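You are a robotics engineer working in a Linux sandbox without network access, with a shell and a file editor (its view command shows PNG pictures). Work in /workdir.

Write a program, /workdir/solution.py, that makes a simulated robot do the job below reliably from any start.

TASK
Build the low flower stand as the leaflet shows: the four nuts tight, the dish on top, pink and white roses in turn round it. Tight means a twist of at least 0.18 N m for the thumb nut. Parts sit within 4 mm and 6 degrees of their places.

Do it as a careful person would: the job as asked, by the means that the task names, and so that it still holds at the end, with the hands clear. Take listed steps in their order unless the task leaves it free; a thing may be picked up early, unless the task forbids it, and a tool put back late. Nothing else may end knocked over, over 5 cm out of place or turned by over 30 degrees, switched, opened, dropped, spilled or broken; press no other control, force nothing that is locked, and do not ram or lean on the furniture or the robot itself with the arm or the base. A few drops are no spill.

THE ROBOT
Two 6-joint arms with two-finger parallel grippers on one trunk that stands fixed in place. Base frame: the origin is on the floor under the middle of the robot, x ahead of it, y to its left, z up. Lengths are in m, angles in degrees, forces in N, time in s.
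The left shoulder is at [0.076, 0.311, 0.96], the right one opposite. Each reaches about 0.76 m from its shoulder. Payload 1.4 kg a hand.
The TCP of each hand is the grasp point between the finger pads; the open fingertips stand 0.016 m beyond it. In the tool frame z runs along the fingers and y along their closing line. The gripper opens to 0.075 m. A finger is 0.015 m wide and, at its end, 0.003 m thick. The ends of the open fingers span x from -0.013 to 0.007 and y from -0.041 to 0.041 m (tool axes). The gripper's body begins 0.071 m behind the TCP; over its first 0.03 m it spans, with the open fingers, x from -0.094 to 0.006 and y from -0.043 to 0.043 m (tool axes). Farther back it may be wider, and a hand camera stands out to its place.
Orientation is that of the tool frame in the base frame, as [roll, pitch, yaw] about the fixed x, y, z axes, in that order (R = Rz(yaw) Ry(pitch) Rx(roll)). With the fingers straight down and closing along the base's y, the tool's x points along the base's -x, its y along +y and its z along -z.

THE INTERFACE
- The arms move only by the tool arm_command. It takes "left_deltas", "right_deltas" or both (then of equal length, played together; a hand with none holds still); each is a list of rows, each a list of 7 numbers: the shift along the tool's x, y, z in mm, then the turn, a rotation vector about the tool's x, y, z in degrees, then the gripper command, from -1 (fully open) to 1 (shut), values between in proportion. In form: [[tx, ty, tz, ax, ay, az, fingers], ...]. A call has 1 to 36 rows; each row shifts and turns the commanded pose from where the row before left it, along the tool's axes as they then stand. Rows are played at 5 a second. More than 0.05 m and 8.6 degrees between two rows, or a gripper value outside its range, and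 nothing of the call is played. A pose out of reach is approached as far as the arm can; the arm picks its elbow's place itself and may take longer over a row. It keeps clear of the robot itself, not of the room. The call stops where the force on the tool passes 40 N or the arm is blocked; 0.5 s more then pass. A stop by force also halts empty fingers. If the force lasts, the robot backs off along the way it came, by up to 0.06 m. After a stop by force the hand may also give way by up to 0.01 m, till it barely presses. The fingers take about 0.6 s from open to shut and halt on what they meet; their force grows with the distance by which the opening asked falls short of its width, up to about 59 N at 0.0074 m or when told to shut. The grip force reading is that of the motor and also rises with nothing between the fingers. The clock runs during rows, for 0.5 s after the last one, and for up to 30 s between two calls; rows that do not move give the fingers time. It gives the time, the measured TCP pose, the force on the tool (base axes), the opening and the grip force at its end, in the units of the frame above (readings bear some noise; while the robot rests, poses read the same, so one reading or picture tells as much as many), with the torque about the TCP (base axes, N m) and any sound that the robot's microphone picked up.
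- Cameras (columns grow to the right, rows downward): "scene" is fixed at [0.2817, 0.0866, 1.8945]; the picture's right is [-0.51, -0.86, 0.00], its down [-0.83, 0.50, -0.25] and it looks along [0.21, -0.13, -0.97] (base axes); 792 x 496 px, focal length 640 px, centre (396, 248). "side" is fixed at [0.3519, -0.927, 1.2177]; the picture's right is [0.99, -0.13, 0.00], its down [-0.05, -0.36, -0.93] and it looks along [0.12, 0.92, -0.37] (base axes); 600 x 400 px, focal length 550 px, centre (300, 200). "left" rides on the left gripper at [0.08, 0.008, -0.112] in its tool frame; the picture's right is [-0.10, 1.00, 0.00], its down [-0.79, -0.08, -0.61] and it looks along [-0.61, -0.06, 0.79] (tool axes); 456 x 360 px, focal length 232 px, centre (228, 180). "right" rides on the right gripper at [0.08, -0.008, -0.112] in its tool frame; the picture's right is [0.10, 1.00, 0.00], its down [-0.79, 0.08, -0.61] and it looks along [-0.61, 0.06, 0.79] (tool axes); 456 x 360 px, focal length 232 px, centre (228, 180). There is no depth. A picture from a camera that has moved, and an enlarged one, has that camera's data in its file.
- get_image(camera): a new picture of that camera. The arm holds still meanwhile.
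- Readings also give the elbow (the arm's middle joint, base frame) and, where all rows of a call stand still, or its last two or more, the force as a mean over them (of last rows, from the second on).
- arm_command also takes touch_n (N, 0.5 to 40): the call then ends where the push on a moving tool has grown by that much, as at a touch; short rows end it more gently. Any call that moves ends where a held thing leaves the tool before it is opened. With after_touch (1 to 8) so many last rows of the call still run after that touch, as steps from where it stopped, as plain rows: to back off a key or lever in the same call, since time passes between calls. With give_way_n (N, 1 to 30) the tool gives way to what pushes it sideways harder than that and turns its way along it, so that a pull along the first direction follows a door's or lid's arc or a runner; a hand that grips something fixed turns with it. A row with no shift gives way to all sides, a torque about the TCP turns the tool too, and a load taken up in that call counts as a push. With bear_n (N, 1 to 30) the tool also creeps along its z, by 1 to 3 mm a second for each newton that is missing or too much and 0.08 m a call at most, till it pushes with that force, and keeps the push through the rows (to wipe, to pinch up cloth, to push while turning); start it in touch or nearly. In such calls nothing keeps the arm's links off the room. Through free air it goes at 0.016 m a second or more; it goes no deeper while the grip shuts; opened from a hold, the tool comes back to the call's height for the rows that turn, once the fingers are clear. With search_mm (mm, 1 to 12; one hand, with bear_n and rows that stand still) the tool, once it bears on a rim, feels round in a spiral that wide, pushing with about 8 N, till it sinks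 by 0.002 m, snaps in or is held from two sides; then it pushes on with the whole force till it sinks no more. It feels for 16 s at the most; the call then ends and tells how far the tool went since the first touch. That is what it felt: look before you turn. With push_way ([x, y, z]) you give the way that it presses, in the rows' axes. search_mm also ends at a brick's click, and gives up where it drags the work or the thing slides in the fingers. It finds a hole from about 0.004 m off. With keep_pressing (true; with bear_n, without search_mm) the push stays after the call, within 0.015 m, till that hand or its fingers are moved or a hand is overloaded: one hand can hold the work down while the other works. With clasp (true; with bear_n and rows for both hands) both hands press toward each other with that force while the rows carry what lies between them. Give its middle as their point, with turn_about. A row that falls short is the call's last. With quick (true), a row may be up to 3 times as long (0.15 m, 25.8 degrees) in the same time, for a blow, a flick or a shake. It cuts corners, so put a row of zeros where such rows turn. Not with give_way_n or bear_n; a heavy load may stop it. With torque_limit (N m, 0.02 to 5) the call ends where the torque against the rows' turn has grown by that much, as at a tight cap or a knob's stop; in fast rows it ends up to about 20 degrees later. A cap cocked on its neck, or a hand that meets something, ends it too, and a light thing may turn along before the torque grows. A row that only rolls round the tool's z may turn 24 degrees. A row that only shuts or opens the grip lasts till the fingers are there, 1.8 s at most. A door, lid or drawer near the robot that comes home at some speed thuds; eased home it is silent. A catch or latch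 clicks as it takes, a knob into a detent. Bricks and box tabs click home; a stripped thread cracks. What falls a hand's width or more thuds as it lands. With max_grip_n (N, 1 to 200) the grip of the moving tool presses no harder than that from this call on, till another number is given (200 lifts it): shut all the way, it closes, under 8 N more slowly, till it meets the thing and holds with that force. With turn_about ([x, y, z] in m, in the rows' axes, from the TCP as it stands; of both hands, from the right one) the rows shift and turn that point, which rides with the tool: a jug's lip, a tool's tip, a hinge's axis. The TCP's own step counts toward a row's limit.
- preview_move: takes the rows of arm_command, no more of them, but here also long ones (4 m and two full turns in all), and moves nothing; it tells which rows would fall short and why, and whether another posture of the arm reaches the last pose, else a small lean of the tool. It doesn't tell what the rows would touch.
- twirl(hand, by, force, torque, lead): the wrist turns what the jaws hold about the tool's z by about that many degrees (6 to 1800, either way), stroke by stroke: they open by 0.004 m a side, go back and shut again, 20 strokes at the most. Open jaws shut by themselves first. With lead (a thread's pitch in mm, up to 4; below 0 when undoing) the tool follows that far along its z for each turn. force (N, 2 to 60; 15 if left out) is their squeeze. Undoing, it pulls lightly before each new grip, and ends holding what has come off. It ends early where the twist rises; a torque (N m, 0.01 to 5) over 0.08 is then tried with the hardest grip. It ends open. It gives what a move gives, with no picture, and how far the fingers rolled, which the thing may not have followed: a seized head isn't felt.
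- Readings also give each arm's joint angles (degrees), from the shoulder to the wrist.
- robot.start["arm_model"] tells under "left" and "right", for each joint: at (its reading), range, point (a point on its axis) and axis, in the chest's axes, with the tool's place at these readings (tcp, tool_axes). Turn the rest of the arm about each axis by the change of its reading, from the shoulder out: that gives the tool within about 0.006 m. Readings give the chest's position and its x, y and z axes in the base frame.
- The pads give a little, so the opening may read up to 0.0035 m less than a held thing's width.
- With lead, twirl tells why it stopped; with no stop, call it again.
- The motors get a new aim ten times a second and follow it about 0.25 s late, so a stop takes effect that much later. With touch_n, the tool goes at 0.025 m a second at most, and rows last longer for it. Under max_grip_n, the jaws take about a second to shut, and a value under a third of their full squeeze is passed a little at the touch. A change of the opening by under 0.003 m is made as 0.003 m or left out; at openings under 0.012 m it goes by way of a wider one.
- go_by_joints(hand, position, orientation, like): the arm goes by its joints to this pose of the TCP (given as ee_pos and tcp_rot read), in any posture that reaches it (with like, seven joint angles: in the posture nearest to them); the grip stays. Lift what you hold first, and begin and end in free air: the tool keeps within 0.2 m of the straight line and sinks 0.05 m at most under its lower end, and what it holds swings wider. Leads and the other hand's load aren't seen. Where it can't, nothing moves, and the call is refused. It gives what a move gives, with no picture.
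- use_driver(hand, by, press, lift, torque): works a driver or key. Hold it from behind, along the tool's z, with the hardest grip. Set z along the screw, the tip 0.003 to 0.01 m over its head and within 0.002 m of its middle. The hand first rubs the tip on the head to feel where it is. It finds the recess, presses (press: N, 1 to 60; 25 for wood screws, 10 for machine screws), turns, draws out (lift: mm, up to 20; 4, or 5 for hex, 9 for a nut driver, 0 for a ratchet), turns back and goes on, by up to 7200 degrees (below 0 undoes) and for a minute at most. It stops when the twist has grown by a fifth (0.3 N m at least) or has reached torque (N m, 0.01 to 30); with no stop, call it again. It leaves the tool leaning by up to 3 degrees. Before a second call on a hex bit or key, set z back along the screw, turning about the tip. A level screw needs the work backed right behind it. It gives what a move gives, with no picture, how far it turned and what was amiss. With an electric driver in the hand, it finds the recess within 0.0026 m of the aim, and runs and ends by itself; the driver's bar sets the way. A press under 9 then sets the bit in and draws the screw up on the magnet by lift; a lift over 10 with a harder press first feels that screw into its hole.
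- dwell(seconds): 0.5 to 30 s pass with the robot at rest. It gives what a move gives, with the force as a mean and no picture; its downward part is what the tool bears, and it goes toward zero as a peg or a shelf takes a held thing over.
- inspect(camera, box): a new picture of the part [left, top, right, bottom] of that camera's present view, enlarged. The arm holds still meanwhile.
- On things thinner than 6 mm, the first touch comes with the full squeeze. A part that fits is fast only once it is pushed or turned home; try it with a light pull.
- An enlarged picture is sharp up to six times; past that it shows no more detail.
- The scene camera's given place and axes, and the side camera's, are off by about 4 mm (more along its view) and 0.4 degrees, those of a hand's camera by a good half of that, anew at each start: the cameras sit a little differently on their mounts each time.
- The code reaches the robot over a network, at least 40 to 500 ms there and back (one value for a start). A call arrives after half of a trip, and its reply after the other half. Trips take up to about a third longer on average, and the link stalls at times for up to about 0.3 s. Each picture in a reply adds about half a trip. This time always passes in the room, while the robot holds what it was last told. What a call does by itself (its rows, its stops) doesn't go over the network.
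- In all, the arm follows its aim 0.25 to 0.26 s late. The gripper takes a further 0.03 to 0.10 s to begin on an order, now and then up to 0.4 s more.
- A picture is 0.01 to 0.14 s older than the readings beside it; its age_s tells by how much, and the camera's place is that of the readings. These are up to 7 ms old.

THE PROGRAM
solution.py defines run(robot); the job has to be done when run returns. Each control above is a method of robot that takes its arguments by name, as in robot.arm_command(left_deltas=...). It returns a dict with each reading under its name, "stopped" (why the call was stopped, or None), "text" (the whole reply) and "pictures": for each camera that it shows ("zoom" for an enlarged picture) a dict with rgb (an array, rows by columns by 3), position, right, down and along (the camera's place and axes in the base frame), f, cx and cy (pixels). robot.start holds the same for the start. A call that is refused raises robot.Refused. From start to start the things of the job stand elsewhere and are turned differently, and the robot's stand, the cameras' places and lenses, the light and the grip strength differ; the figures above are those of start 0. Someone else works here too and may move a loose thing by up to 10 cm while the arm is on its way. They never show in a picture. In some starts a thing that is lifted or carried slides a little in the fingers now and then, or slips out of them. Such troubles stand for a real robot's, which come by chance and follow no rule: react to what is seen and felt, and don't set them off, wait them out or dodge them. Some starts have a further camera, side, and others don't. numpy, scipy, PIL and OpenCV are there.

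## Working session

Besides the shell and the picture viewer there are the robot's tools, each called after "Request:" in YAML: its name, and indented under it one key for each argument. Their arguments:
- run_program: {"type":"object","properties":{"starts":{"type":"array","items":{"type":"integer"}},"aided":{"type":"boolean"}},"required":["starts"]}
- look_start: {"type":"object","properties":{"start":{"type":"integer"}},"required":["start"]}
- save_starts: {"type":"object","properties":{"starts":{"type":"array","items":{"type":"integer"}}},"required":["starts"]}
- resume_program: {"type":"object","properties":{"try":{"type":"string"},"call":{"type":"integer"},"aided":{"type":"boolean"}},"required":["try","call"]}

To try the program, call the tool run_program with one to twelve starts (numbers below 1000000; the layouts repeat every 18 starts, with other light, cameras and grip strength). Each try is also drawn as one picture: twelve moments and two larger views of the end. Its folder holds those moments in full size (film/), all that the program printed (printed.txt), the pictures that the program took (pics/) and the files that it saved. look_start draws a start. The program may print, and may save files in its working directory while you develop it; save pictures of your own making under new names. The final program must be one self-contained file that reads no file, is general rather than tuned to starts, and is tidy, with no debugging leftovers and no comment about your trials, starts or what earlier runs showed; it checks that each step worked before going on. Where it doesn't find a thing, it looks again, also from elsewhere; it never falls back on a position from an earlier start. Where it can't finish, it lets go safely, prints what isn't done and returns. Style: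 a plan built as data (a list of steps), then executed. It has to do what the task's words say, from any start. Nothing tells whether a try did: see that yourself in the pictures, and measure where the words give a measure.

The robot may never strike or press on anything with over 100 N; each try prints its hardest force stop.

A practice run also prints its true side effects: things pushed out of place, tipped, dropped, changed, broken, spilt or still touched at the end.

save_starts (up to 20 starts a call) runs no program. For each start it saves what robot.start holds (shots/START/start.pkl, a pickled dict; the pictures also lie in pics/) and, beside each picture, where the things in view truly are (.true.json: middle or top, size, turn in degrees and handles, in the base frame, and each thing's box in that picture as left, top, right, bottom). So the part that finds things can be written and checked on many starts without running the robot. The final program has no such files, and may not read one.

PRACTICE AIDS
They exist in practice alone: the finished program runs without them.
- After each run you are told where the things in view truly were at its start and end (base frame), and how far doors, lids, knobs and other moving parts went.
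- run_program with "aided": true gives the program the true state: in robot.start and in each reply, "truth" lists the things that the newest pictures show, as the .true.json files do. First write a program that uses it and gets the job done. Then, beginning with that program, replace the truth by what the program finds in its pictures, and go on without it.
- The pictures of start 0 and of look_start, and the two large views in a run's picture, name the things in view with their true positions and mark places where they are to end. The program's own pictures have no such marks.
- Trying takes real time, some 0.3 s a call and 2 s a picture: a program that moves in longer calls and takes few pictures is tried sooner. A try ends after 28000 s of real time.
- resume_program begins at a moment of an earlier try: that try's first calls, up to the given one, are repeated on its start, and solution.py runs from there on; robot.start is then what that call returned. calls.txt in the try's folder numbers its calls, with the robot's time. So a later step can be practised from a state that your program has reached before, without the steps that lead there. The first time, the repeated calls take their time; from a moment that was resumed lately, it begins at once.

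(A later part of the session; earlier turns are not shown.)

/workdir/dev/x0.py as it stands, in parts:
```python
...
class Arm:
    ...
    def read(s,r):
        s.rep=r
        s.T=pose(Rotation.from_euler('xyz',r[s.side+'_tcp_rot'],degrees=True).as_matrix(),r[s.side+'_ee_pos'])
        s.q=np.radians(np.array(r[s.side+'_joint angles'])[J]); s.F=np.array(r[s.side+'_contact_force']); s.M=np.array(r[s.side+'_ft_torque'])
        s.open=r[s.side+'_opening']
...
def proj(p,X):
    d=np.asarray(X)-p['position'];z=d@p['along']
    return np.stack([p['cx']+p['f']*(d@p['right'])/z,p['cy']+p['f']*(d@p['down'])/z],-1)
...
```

View /tmp/m1.png

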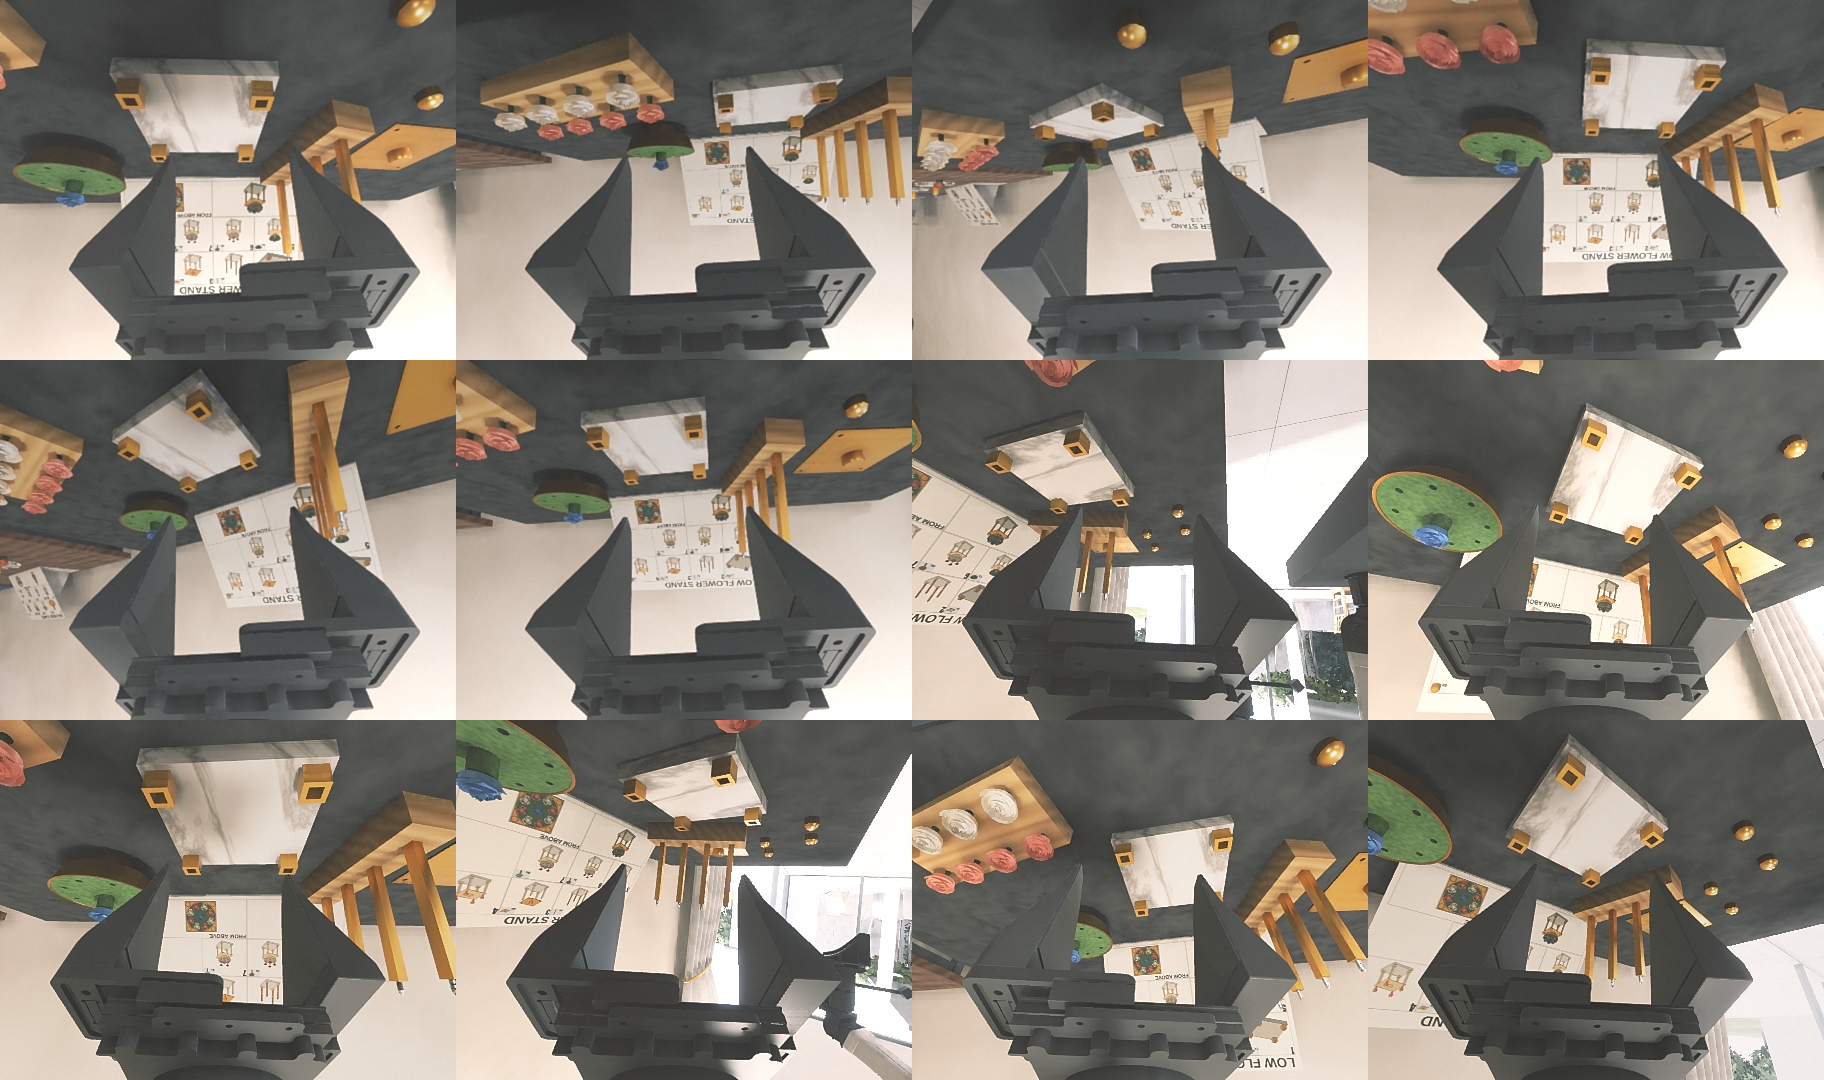

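```bash
cd /workdir/dev; cat > geo.py <<'E'
import itertools
import math

import cv2
import numpy as np
from scipy import ndimage
from scipy.spatial import ConvexHull
from scipy.spatial.transform import Rotation

MM = 0.001
DEG = math.pi / 180
UP = np.array([0.0, 0.0, 1.0])


# ---------------------------------------------------------------- poses

def rot(vector):
    return cv2.Rodrigues(np.asarray(vector, float))[0]


def rotvec(R):
    sine = np.array([R[2, 1] - R[1, 2], R[0, 2] - R[2, 0], R[1, 0] - R[0, 1]]) / 2
    size, cosine = math.sqrt(sine @ sine), (R[0, 0] + R[1, 1] + R[2, 2] - 1) / 2
    if cosine < -0.9:
        return Rotation.from_matrix(R).as_rotvec()
    return sine * (math.atan2(size, cosine) / size if size > 1e-9 else 1.0)


def pose(R, p):
    T = np.eye(4)
    T[:3, :3], T[:3, 3] = R, p
    return T


def upright(p, yaw=0.0):
    return pose(rot(UP * yaw), p)


def inv(T):
    return pose(T[:3, :3].T, -T[:3, :3].T @ T[:3, 3])


def apply(T, points):
    return np.asarray(points, float) @ T[:3, :3].T + T[:3, 3]


def shifted(T, step):
    return pose(T[:3, :3], T[:3, 3] + step)


def nudged(T, twist):
    """T shifted by twist[:3] and turned about its own origin by twist[3:], in base axes."""
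    return pose(rot(twist[3:]) @ T[:3, :3], T[:3, 3] + twist[:3])


def twist_to(A, B):
    return np.concatenate([B[:3, 3] - A[:3, 3], rotvec(B[:3, :3] @ A[:3, :3].T)])


def yaw_of(T):
    return math.atan2(T[1, 0], T[0, 0])


def lean_of(T):
    return math.acos(min(1.0, T[2, 2]))


def wrap(angle, period=2 * math.pi):
    return (angle + period / 2) % period - period / 2


def norm(v):
    return np.linalg.norm(v, axis=-1)


def unit(v):
    return v / np.maximum(norm(v), 1e-12)[..., None]


def heading(angle):
    return np.array([math.cos(angle), math.sin(angle), 0.0])


E
cat > vis.py <<'E'
# ---------------------------------------------------------------- shapes

class Shape:
    """Edges that a camera can see, and convex lumps that hide edges and stand in the way."""

    def __init__(self):
        self.lines, self.rings, self.skins, self.lumps = [], [], [], []

    def lump(self, corners):
        corners = np.asarray(corners, float)
        planes = np.unique(ConvexHull(corners).equations.round(7), axis=0)
        middle = (corners.min(0) + corners.max(0)) / 2
        self.lumps.append((planes, middle, norm(corners - middle).max()))
        return self

    def square(self, x, y, z, half_x, half_y):
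        corners = [np.array([x + a * half_x, y + b * half_y, z]) for a, b in CORNERS]
        self.lines += [(corners[i - 1], corners[i]) for i in range(4)]
        return corners

    def box(self, x, y, half_x, half_y, low, high):
        below, above = (self.square(x, y, z, half_x, half_y) for z in (low, high))
        self.lines += list(zip(below, above))
        return self.lump(below + above)

    def ring(self, x, y, z, radius):
        self.rings.append((np.array([x, y, z]), radius))
        return self

    def lathe(self, profile, x=0.0, y=0.0, outline=True):
        """A convex solid of revolution; the profile lists (radius, height) from below."""
        if outline:
            self.skins += [(np.array([x, y, 0.0]), a, b) for a, b in zip(profile, profile[1:])]
        angles = np.arange(16) * math.pi / 8
        return self.lump([(x + r * math.cos(a), y + r * math.sin(a), z) for r, z in profile for a in angles])

    def edges(self, eye, step):
        """Points on the edges as seen from eye, about step apart, and their directions."""
        points, ways = [np.zeros((0, 3))], [np.zeros((0, 3))]

        def spread(length, least=2):
            n = int(np.clip(round(length / step), least, 48))
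            return (np.arange(n) + 0.5) / n

        for a, b in self.lines:
            s = 0.1 + 0.8 * spread(math.dist(a, b))
            points.append(a + s[:, None] * (b - a))
            ways.append(np.tile(b - a, (len(s), 1)))
        for middle, radius in self.rings:
            s = 2 * math.pi * spread(2 * math.pi * radius, 10)
            points.append(middle + radius * np.stack([np.cos(s), np.sin(s), 0 * s], 1))
            ways.append(np.stack([-np.sin(s), np.cos(s), 0 * s], 1))
        for middle, (r0, z0), (r1, z1) in self.skins:
            e = eye - middle
            cosine = (r0 + (r1 - r0) * (e[2] - z0) / (z1 - z0)) / max(math.hypot(e[0], e[1]), 1e-6)
            if abs(cosine) < 1:
                s = spread(math.hypot(r1 - r0, z1 - z0), 1)
                for sign in (1, -1):
                    out = heading(math.atan2(e[1], e[0]) + sign * math.acos(cosine))
                    a, b = middle + r0 * out + z0 * UP, middle + r1 * out + z1 * UP
                    points.append(a + s[:, None] * (b - a))
                    ways.append(np.tile(b - a, (len(s), 1)))
        return np.vstack(points), unit(np.vstack(ways))

    def hides(self, points, eye, margin=-0.15 * MM):
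        hidden = np.zeros(len(points), bool)
        rays = eye - points
        lengths = (rays * rays).sum(1)
        for planes, middle, radius in self.lumps:
            along = np.clip(((middle - points) * rays).sum(1) / lengths, 0, 1)
            near = np.flatnonzero(~hidden & (norm(points + along[:, None] * rays - middle) < radius + abs(margin)))
            if len(near):
                height = points[near] @ planes[:, :3].T + planes[:, 3] - margin
                rate = rays[near] @ planes[:, :3].T
                t = -height / np.where(np.abs(rate) < 1e-12, 1e-12, rate)
                enter = np.where(rate < 0, t, 0).max(1)
                leave = np.where(rate >= 0, t, 1).min(1)
                hidden[near] = np.maximum(enter, 0) < np.minimum(leave, 1)
        return hidden

    def clearance(self, points):
        """A lower bound of each point's distance from the lumps."""
        gap = np.full(len(points), 1.0)
        for planes, middle, radius in self.lumps:
            rough = norm(points - middle) - radius
            near = rough < 0.06
            if near.any():
                rough[near] = np.maximum(rough[near], (points[near] @ planes[:, :3].T + planes[:, 3]).max(1))
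            gap = np.minimum(gap, rough)
        return gap


CORNERS = [(1, 1), (-1, 1), (-1, -1), (1, -1)]


class Body:
    def __init__(self, name, shape, T, margin=-0.15 * MM):
        self.name, self.shape, self.T, self.margin = name, shape, T, margin

    @property
    def p(self):
        return self.T[:3, 3]


# ---------------------------------------------------------------- pictures

def camera_pose(picture):
    u, _, v = np.linalg.svd(np.column_stack([picture["right"], picture["down"], picture["along"]]))
    return pose(u @ v, picture["position"])


class View:
    """One picture. Its camera is a Body, shared by all pictures taken from that very place."""

    def __init__(self, picture, camera, screens=()):
        self.rgb = np.asarray(picture["rgb"], np.float32)
        self.smooth = cv2.GaussianBlur(self.rgb, (0, 0), 0.7)
        self.f, self.centre = picture["f"], np.array([picture["cx"], picture["cy"]]) - 0.5
        self.size = np.array(self.rgb.shape[1::-1])
        self.camera, self.screens = camera, list(screens)

    def project(self, points):
        c = apply(inv(self.camera.T), points)
        return self.centre + self.f * c[..., :2] / np.maximum(c[..., 2:], 1e-3)

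    def ray(self, pixel):
        flat = (np.asarray(pixel, float) - self.centre) / self.f
        return np.concatenate([flat, np.ones_like(flat[..., :1])], -1) @ self.camera.T[:3, :3].T

    def on_level(self, pixel, z):
        ray = self.ray(pixel)
        return self.camera.p + ray * (z - self.camera.p[2]) / ray[..., 2:]

    def colours(self, pixels):
        pixels = np.asarray(pixels, np.float32)
        grid = pixels.reshape(pixels.shape[0], -1, 2)
        found = cv2.remap(self.smooth, grid[..., 0], grid[..., 1], cv2.INTER_CUBIC, borderMode=cv2.BORDER_REPLICATE)
        return found.reshape(*pixels.shape[:-1], 3)

    def shows(self, points, bodies, border=4):
        pixels = self.project(points)
        seen = np.all((pixels > border) & (pixels < self.size - 1 - border), 1)
        seen &= (points - self.camera.p) @ self.camera.T[:3, 2] > 0.02
        for body in itertools.chain(bodies, self.screens):
            if seen.any():
                back = inv(body.T)
                seen[seen] = ~body.shape.hides(apply(back, points[seen]), apply(back, self.camera.p), body.margin)
        return seen

    def outline(self, body, bodies, spacing=6.0):
        """The visible edge points of a body and their directions, in the body's frame."""
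        eye = apply(inv(body.T), self.camera.p)
        points, ways = body.shape.edges(eye, spacing * max(norm(eye), 0.1) / self.f)
        keep = norm(np.cross(ways, unit(points - eye))) > 0.15
        keep[keep] = self.shows(apply(body.T, points[keep]), bodies)
        return points[keep], ways[keep]

    def trace(self, body, points, ways):
        """Pixels and edge normals of such points, and how a shift of each point moves its edge."""
        R = self.camera.T[:3, :3]
        world = apply(body.T, points)
        c = (world - self.camera.p) @ R
        flat = c[:, :2] / c[:, 2:]
        d = ways @ body.T[:3, :3].T @ R
        along = unit(d[:, :2] - flat * d[:, 2:])
        normals = along[:, ::-1] * [1, -1]
        slope = np.column_stack([normals, -(normals * flat).sum(1)]) * (self.f / c[:, 2:]) @ R.T
        return self.centre + self.f * flat, normals, world, slope

    def find_edges(self, pixels, normals, reach):
        """For each pixel, how far along its normal the likeliest edge lies, and how sure that is."""
        offsets = np.arange(-int(2 * reach) - 3, int(2 * reach) + 4) * 1.0
        sideways = np.array([-1.5, 0, 1.5])[None, None, :, None] * (normals[:, ::-1] * [1, -1])[:, None, None]
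        profile = self.colours(pixels[:, None, None] + offsets[None, :, None, None] * normals[:, None, None]
                               + sideways).mean(2)
        steep = norm(profile[:, 2:] - profile[:, :-2]) / 2
        before, here, after = steep[:, :-2], steep[:, 1:-1], steep[:, 2:]
        where = offsets[2:-2] + 0.5 * (before - after) / np.minimum(before - 2 * here + after, -1e-6)
        sure = here ** 2 / (here ** 2 + 6.0 ** 2) * ((here >= before) & (here > after) & (here > 2.5))
        best = np.argmax(sure * np.exp(-0.5 * (where / reach) ** 2) * (1 + here / 100), 1)
        rows = np.arange(len(pixels))
        return np.where(sure[rows, best] > 0, where[rows, best], 99.0), sure[rows, best]

    def best_shift(self, pixels, normals, reach):
        """The shift of the picture, up to reach pixels, that lays these edges best on its own."""
        dx, dy = (cv2.Sobel(self.smooth, cv2.CV_32F, *d, scale=1 / 8) for d in ((1, 0), (0, 1)))
        whole = np.sqrt((dx ** 2 + dy ** 2).sum(2))
        bins = np.round(np.arctan2(normals[:, 1], normals[:, 0]) * 12 / math.pi).astype(int) % 12
        score = np.zeros((2 * reach + 1, 2 * reach + 1), np.float32)
        for k in np.unique(bins):
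            steep = norm(dx * math.cos(k * math.pi / 12) + dy * math.sin(k * math.pi / 12))
            fits = steep ** 2 / (steep ** 2 + 8.0 ** 2) * (steep / (whole + 1e-3)) ** 6
            fits = np.pad(cv2.GaussianBlur(fits, (0, 0), 0.8), reach)
            for x, y in np.round(pixels[bins == k]).astype(int):
                score += fits[y:y + 2 * reach + 1, x:x + 2 * reach + 1]
        y, x = np.mgrid[-reach:reach + 1, -reach:reach + 1]
        score *= 1 - 0.15 * (x ** 2 + y ** 2) / reach ** 2
        best = np.unravel_index(np.argmax(score), score.shape)
        return np.array([x[best], y[best]], float)


def doubt(shift, turn, height=None, lean=None):
    """Standard deviations of a pose in base axes, from mm and degrees."""
    height, lean = shift if height is None else height, turn if lean is None else lean
    return np.array([shift * MM, shift * MM, height * MM, lean * DEG, lean * DEG, turn * DEG])


def fit(views, targets, bodies, free, reaches=(4, 3, 2, 1.5, 1.2, 1.0)):
    """Move the free bodies and cameras till the targets' edges lie on those in the views.

    free maps each to the doubt of its present pose. Returns, for each view and target, how many
    edge points are in sight and how many of them were found.
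    """
    slots = {body: 6 * i for i, body in enumerate(free)}
    first = {body: body.T.copy() for body in free}
    trust = 1 / np.concatenate(list(free.values())) ** 2
    for turn, reach in enumerate(reaches):
        if turn % 2 == 0:
            outlines = {(v, b): v.outline(b, bodies) for v in views for b in targets}
        matches = []
        for (view, body), (points, ways) in outlines.items():
            if len(points):
                pixels, normals, _, _ = view.trace(body, points, ways)
                offsets, sure = view.find_edges(pixels, normals, reach)
                matches.append((view, body, points, ways, pixels + offsets[:, None] * normals, sure))
        for _ in range(3):
            H = np.diag(trust)
            g = trust * np.concatenate([twist_to(body.T, first[body]) for body in free])
            counts = {}
            for view, body, points, ways, found, sure in matches:
                pixels, normals, world, slope = view.trace(body, points, ways)
                error = ((found - pixels) * normals).sum(1)
                weight = sure / (1 + (error / (0.5 * reach)) ** 2) ** 2 / 0.7 ** 2
                A = np.zeros((len(points), len(trust)))
                for mover, sign in ((body, 1), (view.camera, -1)):
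                    if mover in slots:
                        i = slots[mover]
                        A[:, i:i + 6] = sign * np.hstack([slope, np.cross(world - mover.p, slope)])
                H += A.T @ (A * weight[:, None])
                g += A.T @ (weight * error)
                counts[view, body] = (len(points), int(((np.abs(error) < 1.0) & (sure > 0.2)).sum()))
            step = np.linalg.solve(H, g)
            for body, i in slots.items():
                body.T = nudged(body.T, step[i:i + 6])
    spread = np.sqrt(np.diag(np.linalg.inv(H)))
    for body, i in slots.items():
        body.spread = spread[i:i + 6]
    return counts


def aim_camera(view, targets, bodies, reach):
    """Turn the view's camera so that the targets fall on their pictures, searching reach pixels."""
    traces = [view.trace(b, *view.outline(b, bodies, 4.0)) for b in targets]
    pixels, normals = (np.vstack([t[i] for t in traces]) for i in (0, 1))
    if len(pixels) > 10:
        middle = pixels.mean(0)
        moved = middle + view.best_shift(pixels, normals, int(reach))
        turn = np.cross(unit(view.ray(moved)), unit(view.ray(middle)))
        view.camera.T = nudged(view.camera.T, np.concatenate([np.zeros(3), turn]))


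E
cat > dbg.py <<'E'
def overlay(view, targets, bodies, scale=1, flip=False):
    im = cv2.resize(view.rgb.astype(np.uint8), None, fx=scale, fy=scale, interpolation=cv2.INTER_CUBIC)[:, :, ::-1].copy()
    for b in targets:
        P, W = view.outline(b, bodies)
        if not len(P): continue
        px, n, _, _ = view.trace(b, P, W)
        off, sure = view.find_edges(px, n, 1.0)
        for u, o, s in zip(px, off, sure):
            c = (255, 0, 0) if abs(o) < 1 and s > .2 else (255, 0, 255)
            cv2.circle(im, tuple(int(v) for v in ((u + .5) * scale - .5) * 16), 16, c, -1, cv2.LINE_AA, 4)
    return im[::-1, ::-1] if flip else im
def montage(ims, cols, name):
    h = max(i.shape[0] for i in ims); w = max(i.shape[1] for i in ims)
    W = np.zeros((h * ((len(ims) + cols - 1) // cols), w * cols, 3), np.uint8)
    for k, i in enumerate(ims): W[h * (k // cols):h * (k // cols) + i.shape[0], w * (k % cols):w * (k % cols) + i.shape[1]] = i
    cv2.imwrite(name, W)
E
cat > m1.py <<'E'
import pickle,sys
for f in('geo','vis','dbg'): exec(open(f'/workdir/dev/{f}.py').read())
np.set_printoptions(precision=2,suppress=True,linewidth=200)
pics=pickle.load(open('/workdir/runs/006_start0/pics.pkl','rb'))
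D=dict(slab=80,slabh=18,pitch=66,sock=11,sockh=38,hole=6.5,post=6,posth=170,studr=3,studh=180,rackl=105,rackw=22,rackh=32,plate=80,plateh=3,ppitch=66,phole=3.75,boss=18,bossh=18,boss2=15,bossh2=23,
       rim=78,rimh=60,rimin=74,foam=58,R=57,dh=4,stem=13,rrl=118,rrw=48,rrh=30)
def shapes(D):
    d={k:v*MM for k,v in D.items()};S={}
    s=S['base']=Shape().box(0,0,d['slab'],d['slab'],0,d['slabh'])
    for a,b in CORNERS:
        s.box(a*d['pitch'],b*d['pitch'],d['sock'],d['sock'],d['slabh'],d['sockh']); s.square(a*d['pitch'],b*d['pitch'],d['sockh'],d['hole'],d['hole'])
    S['post']=Shape().box(0,0,d['post'],d['post'],0,d['posth']).lathe([(d['studr'],d['posth']),(d['studr'],d['studh'])])
    S['rack']=Shape().box(0,0,d['rackl'],d['rackw'],0,d['rackh'])
    s=S['plate']=Shape().box(0,0,d['plate'],d['plate'],0,d['plateh']).lathe([(d['boss'],d['plateh']),(d['boss'],d['bossh']),(d['boss2'],d['bossh2'])]).ring(0,0,d['plateh'],d['boss']).ring(0,0,d['bossh2'],d['boss2']).ring(0,0,d['bossh'],d['boss'])
    for a,b in CORNERS: s.ring(a*d['ppitch'],b*d['ppitch'],d['plateh'],d['phole'])
    s=S['dish']=Shape().lathe([(.03,.01),(d['rim']-.002,d['foam'])],outline=False).ring(0,0,d['rimh'],d['rim']).ring(0,0,d['rimh'],d['rimin']).lathe([(d['stem'],d['foam']),(d['stem'],.08)]).ring(0,0,d['foam'],d['stem']).lathe([(.013,.08),(.021,.095),(.015,.104)],outline=False)
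    for k in range(8): s.ring(*(d['R']*heading((22.5+45*k)*DEG))[:2],d['foam'],d['dh'])
    S['rrack']=Shape().box(0,0,d['rrl'],d['rrw'],0,d['rrh'])
    return S
S=shapes(D)
B=[Body('base',S['base'],upright((0.533,0.0,.74),0)),Body('rack',S['rack'],upright((.6275,.168,.74),-15*DEG)),Body('plate',S['plate'],upright((.651,.359,.74),-97*DEG)),Body('dish',S['dish'],upright((.657,-.215,.74),-105*DEG)),Body('rrack',S['rrack'],upright((.4135,-.2586,.74),-79*DEG))]
B+=[Body('post',S['post'],upright((x,y,.748),-105*DEG)) for x,y in((.706,.147),(.654,.161),(.601,.175),(.549,.188))]
cams={}
V=[]
for p in pics[:10]:
    c=cams.setdefault(p['cam'],Body(p['cam'],None,camera_pose(p))); V.append(View(p,c))
if __name__=='__main__':
    aim_camera(V[2],B[5:]+B[2:3],B,25);aim_camera(V[3],B[5:],B,25)
    for b in B[:1]:
        v=V[0];best=None
        for yaw in range(-12,13,2):
          b.T=upright((0.533,0,.74),yaw*DEG)
          px,n,_,_=v.trace(b,*v.outline(b,B));sh=v.best_shift(px,n,60);m=px.mean(0)
          b.T=shifted(b.T,v.on_level(m+sh,.76)-v.on_level(m,.76)); c=fit([v],[b],B,{b:doubt(5,5,.01,.01)})
          if best is None or c[v,b][1]>best[0]: best=(c[v,b][1],b.T.copy())
        b.T=best[1];print(b.p,yaw_of(b.T)/DEG)
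    pickle.dump(([b.T for b in B],{k:c.T for k,c in cams.items()}),open('/tmp/m1.pkl','wb'))
    montage([overlay(v,B,B) for v in V[::2]]+[overlay(v,B,B) for v in V[1::2]][:4],3,'/tmp/m1.png')
E
time python3 m1.py
```

```text
[ 0.54 -0.    0.74] 0.3901467559373369
real	0m3.267s
user	0m2.548s
sys	0m0.512s
```

View /tmp/m1.png

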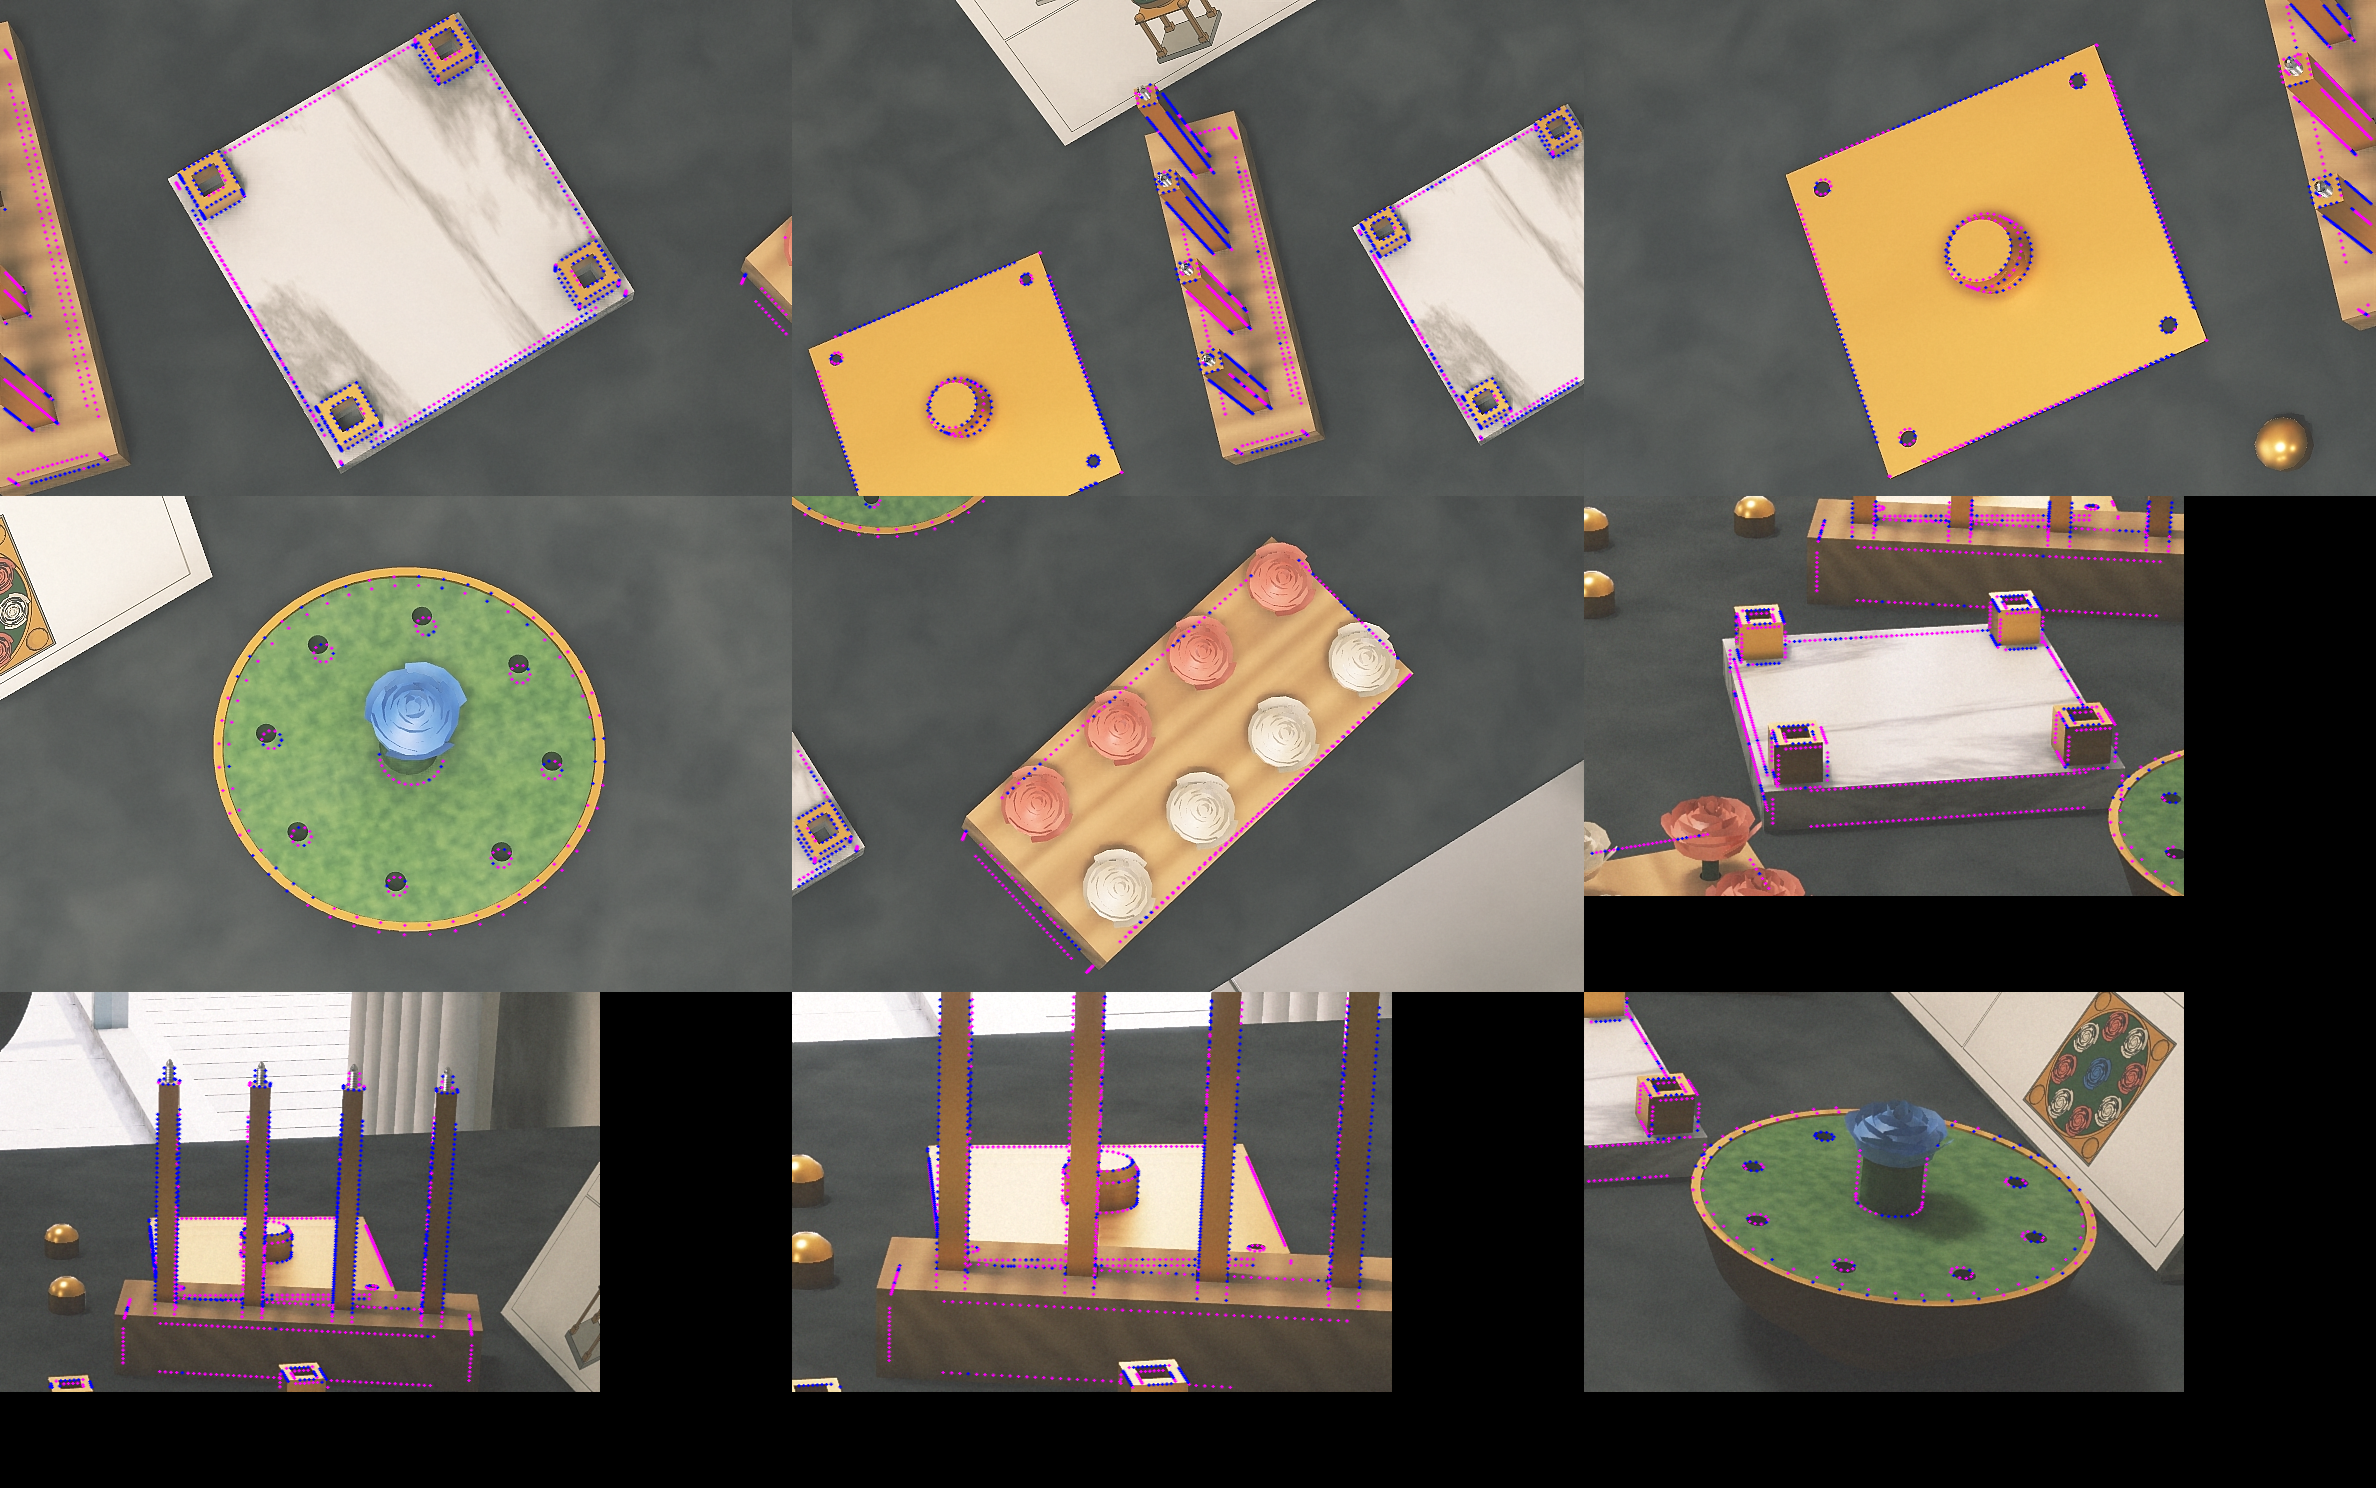

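```bash
cd /workdir/dev; cat > m2.py <<'E'
__name__='x';exec(open('/workdir/dev/m1.py').read())
Ts,cs=pickle.load(open('/tmp/m1.pkl','rb'))
for b,T in zip(B,Ts): b.T=T
for k in cams: cams[k].T=cs[k]
D.update(slab=82,rackl=111,rackw=26,rackh=34,rrl=115,rrw=52,rrh=30,rimh=62,foam=60)
def setS(D):
    S=shapes(D)
    for b in B: b.shape=S[b.name]
setS(D)
def dims(views,reach,fixed=('plate','posth')):
    keys=[k for k in D if k not in fixed]
    free={b:doubt(2,2,.05,.05) for b in B}; free.update({v.camera:doubt(4,.5) for v in views})
    for b in B[5:]: free[b]=doubt(2,2,.05,.5)
    slots={b:len(keys)+6*i for i,b in enumerate(free)};N=len(keys)+6*len(free)
    H=np.diag(np.r_[np.full(len(keys),1/4.),1/np.concatenate(list(free.values()))**2]);g=np.zeros(N)
    for b in B: # keep on table
        t=twist_to(b.T,upright((*b.p[:2],.748 if b.name=='post' else .74),yaw_of(b.T)));i=slots[b];g[i:i+6]+=np.diag(H)[i:i+6]*t
    Sd={k:shapes({**D,k:D[k]+1e-3}) for k in keys}
    for v in views:
        for b in B:
            eye=apply(inv(b.T),v.camera.p);st=6*norm(eye)/v.f
            P,W=b.shape.edges(eye,st);keep=(norm(np.cross(W,unit(P-eye)))>.15)&v.shows(apply(b.T,P),B)
            if keep.sum()<3: continue
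            px,n,world,slope=v.trace(b,P[keep],W[keep]);off,sure=v.find_edges(px,n,reach)
            w=sure/(1+(off/(.5*reach))**2)**2/.5
            A=np.zeros((len(px),N))
            for j,k in enumerate(keys):
                P2,_=Sd[k][b.name].edges(eye,st)
                if len(P2)==len(P): A[:,j]=(((P2-P)[keep]@b.T[:3,:3].T)*slope).sum(1)/1e-3
            for m,s in((b,1),(v.camera,-1)): A[:,slots[m]:slots[m]+6]=s*np.hstack([slope,np.cross(world-m.p,slope)])
            H+=A.T@(A*w[:,None]);g+=A.T@(w*off)
    x=np.linalg.solve(H,g)
    for j,k in enumerate(keys): D[k]+=x[j]
    for b,i in slots.items(): b.T=nudged(b.T,x[i:i+6])
    setS(D)
for r in (6,5,4,3,3,2,2,1.5): dims(V,r)
print({k:round(float(v),2) for k,v in D.items()})
grip=Shape().lump([(x,y,z) for x in(-.094,.008) for y in(-.075,.075) for z in(-.16,-.06)])
for s in(1,-1): grip.lump([(x,s*y,z) for x,y,z in[(-.012,.036,.017),(.004,.036,.017),(-.012,.042,.017),(.004,.042,.017),(.008,.036,-.06),(.008,.075,-.06),(-.094,.036,-.06),(-.094,.075,-.06)]])
HV=[]
for p in pics[10:]:
    c=Body(p['cam'],None,camera_pose(p));a=p['arms'][p['cam']]
    v=View(p,c);scr=Body('g',grip,a['T'],1*MM);v.screens=[scr];rel=inv(c.T)@a['T'];v.rel=rel;v.pic=p
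    for it in range(2):
        T0=c.T.copy();aim_camera(v,B,B,35 if it==0 else 8);scr.T=c.T@rel
        n=fit([v],B,B,{c:doubt(8,2)});scr.T=c.T@rel
    n=np.sum(list(n.values()),0);v.q=n[1]/n[0];print(p['name'],n,twist_to(camera_pose(p),c.T)/doubt(1,1),end=' | ' if len(HV)%2==0 else '\n')
    HV.append(v)
good=[v for v in HV if v.q>.5]
for r in (2,1.5,1.2,1,1): dims(V+good,r)
print({k:round(float(v),2) for k,v in D.items()})
for b in B: print(b.name,b.p*1000,yaw_of(b.T)/DEG)
for k,c in cams.items(): print(k,twist_to(camera_pose([p for p in pics if p['cam']==k][0]),c.T)/doubt(1,1))
pickle.dump([(v.pic['cam'],v.pic['arms'][v.pic['cam']],camera_pose(v.pic),v.camera.T) for v in good],open('/tmp/m2.pkl','wb'))
montage([overlay(v,B,B,2,True) for v in HV[::13]],2,'/tmp/m1.png')
E
time python3 m2.py | cut -c1-900 | awk 'NR<8||NR>24'
```

```text
{'slab': 82.5, 'slabh': 19.75, 'pitch': 65.92, 'sock': 11.05, 'sockh': 39.71, 'hole': 6.15, 'post': 6.02, 'posth': 170.0, 'studr': 2.83, 'studh': 180.0, 'rackl': 112.06, 'rackw': 26.15, 'rackh': 30.64, 'plate': 80.0, 'plateh': 1.48, 'ppitch': 65.98, 'phole': 3.78, 'boss': 17.93, 'bossh': 15.88, 'boss2': 14.97, 'bossh2': 21.41, 'rim': 78.86, 'rimh': 59.05, 'rimin': 75.27, 'foam': 58.04, 'R': 57.88, 'dh': 4.03, 'stem': 11.87, 'rrl': 114.77, 'rrw': 52.49, 'rrh': 28.35}
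left0 [520 223] [-0.1  -1.8  -1.55 -1.48 -1.67 -0.94] | left1 [648 340] [ -3.07   3.87 -15.01  -1.39  -2.12  -0.25]
left2 [497 354] [-6.77 -5.38  0.39 -1.11 -2.07  1.07] | left3 [609 232] [-3.54  4.67 -6.95 -1.48 -1.29 -1.43]
left4 [570 458] [-6.91 -6.24 -0.72 -1.23 -2.02  1.07] | left5 [637 410] [-3.95 -6.04 -4.16 -2.14 -1.97  0.55]
left6 [601 488] [-4.06 -8.75 -2.22 -2.03 -1.74  1.24] | left7 [675 565] [-7.81 -8.67 -1.01 -2.03 -1.52  0.83]
left8 [510 425] [-7.94 -6.92 -3.07 -1.59 -1.75  1.12] | left9 [502 416] [-7.48 -7.06 -4.75 -1.48 -1.97  1.04]
left10 [457 263] [-4.29 -4.93 -4.43 -1.77 -2.08  0.6 ] | left11 [554 490] [-8.63 -8.54 -3.5  -1.27 -1.93  1.16]
right20 [495 415] [-2.16 -5.13  0.22  0.65 -0.24  2.03] | right21 [539 446] [-3.42 -6.15  0.83 -0.07  0.02  2.26]
right22 [496 417] [-2.52 -3.37  0.99  0.53 -0.54  2.25] | right23 [497 427] [-0.47 -2.36 -0.26  0.62 -0.39  1.79]
right24 [632 343] [ 5.52 -1.04 -3.87  0.86  0.66  2.71] | right25 [458 365] [-0.38 -5.41  0.29  0.18 -0.5   2.15]
{'slab': 82.54, 'slabh': 19.67, 'pitch': 65.89, 'sock': 11.05, 'sockh': 39.6, 'hole': 6.07, 'post': 5.99, 'posth': 170.0, 'studr': 2.91, 'studh': 180.0, 'rackl': 112.0, 'rackw': 25.97, 'rackh': 30.43, 'plate': 80.0, 'plateh': 0.97, 'ppitch': 65.96, 'phole': 3.78, 'boss': 17.88, 'bossh': 16.34, 'boss2': 14.96, 'bossh2': 20.91, 'rim': 78.82, 'rimh': 58.86, 'rimin': 75.24, 'foam': 57.93, 'R': 57.87, 'dh': 4.01, 'stem': 11.89, 'rrl': 114.74, 'rrw': 52.52, 'rrh': 28.18}
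base [539.95  -0.37 739.88] 0.06271562765970964
rack [627.3  167.96 740.02] -14.665835228537848
plate [651.26 358.97 740.1 ] -96.93274169093193
dish [ 657.18 -214.88  740.  ] -104.6674629079411
rrack [ 414.05 -258.64  740.05] -78.59273121570627
post [705.96 146.9  747.99] -107.09924761246347
post [653.49 160.5  747.99] -105.17927761658039
post [601.3  174.18 747.98] -104.06606117242515
post [549.08 187.77 747.98] -104.0860212144211
scene [ 4.89  0.56 -2.3   0.24  0.01 -0.3 ]
side [ 0.5   2.24  4.93 -0.27  0.17  0.09]
real	0m58.399s
user	1m35.988s
sys	0m1.380s
```

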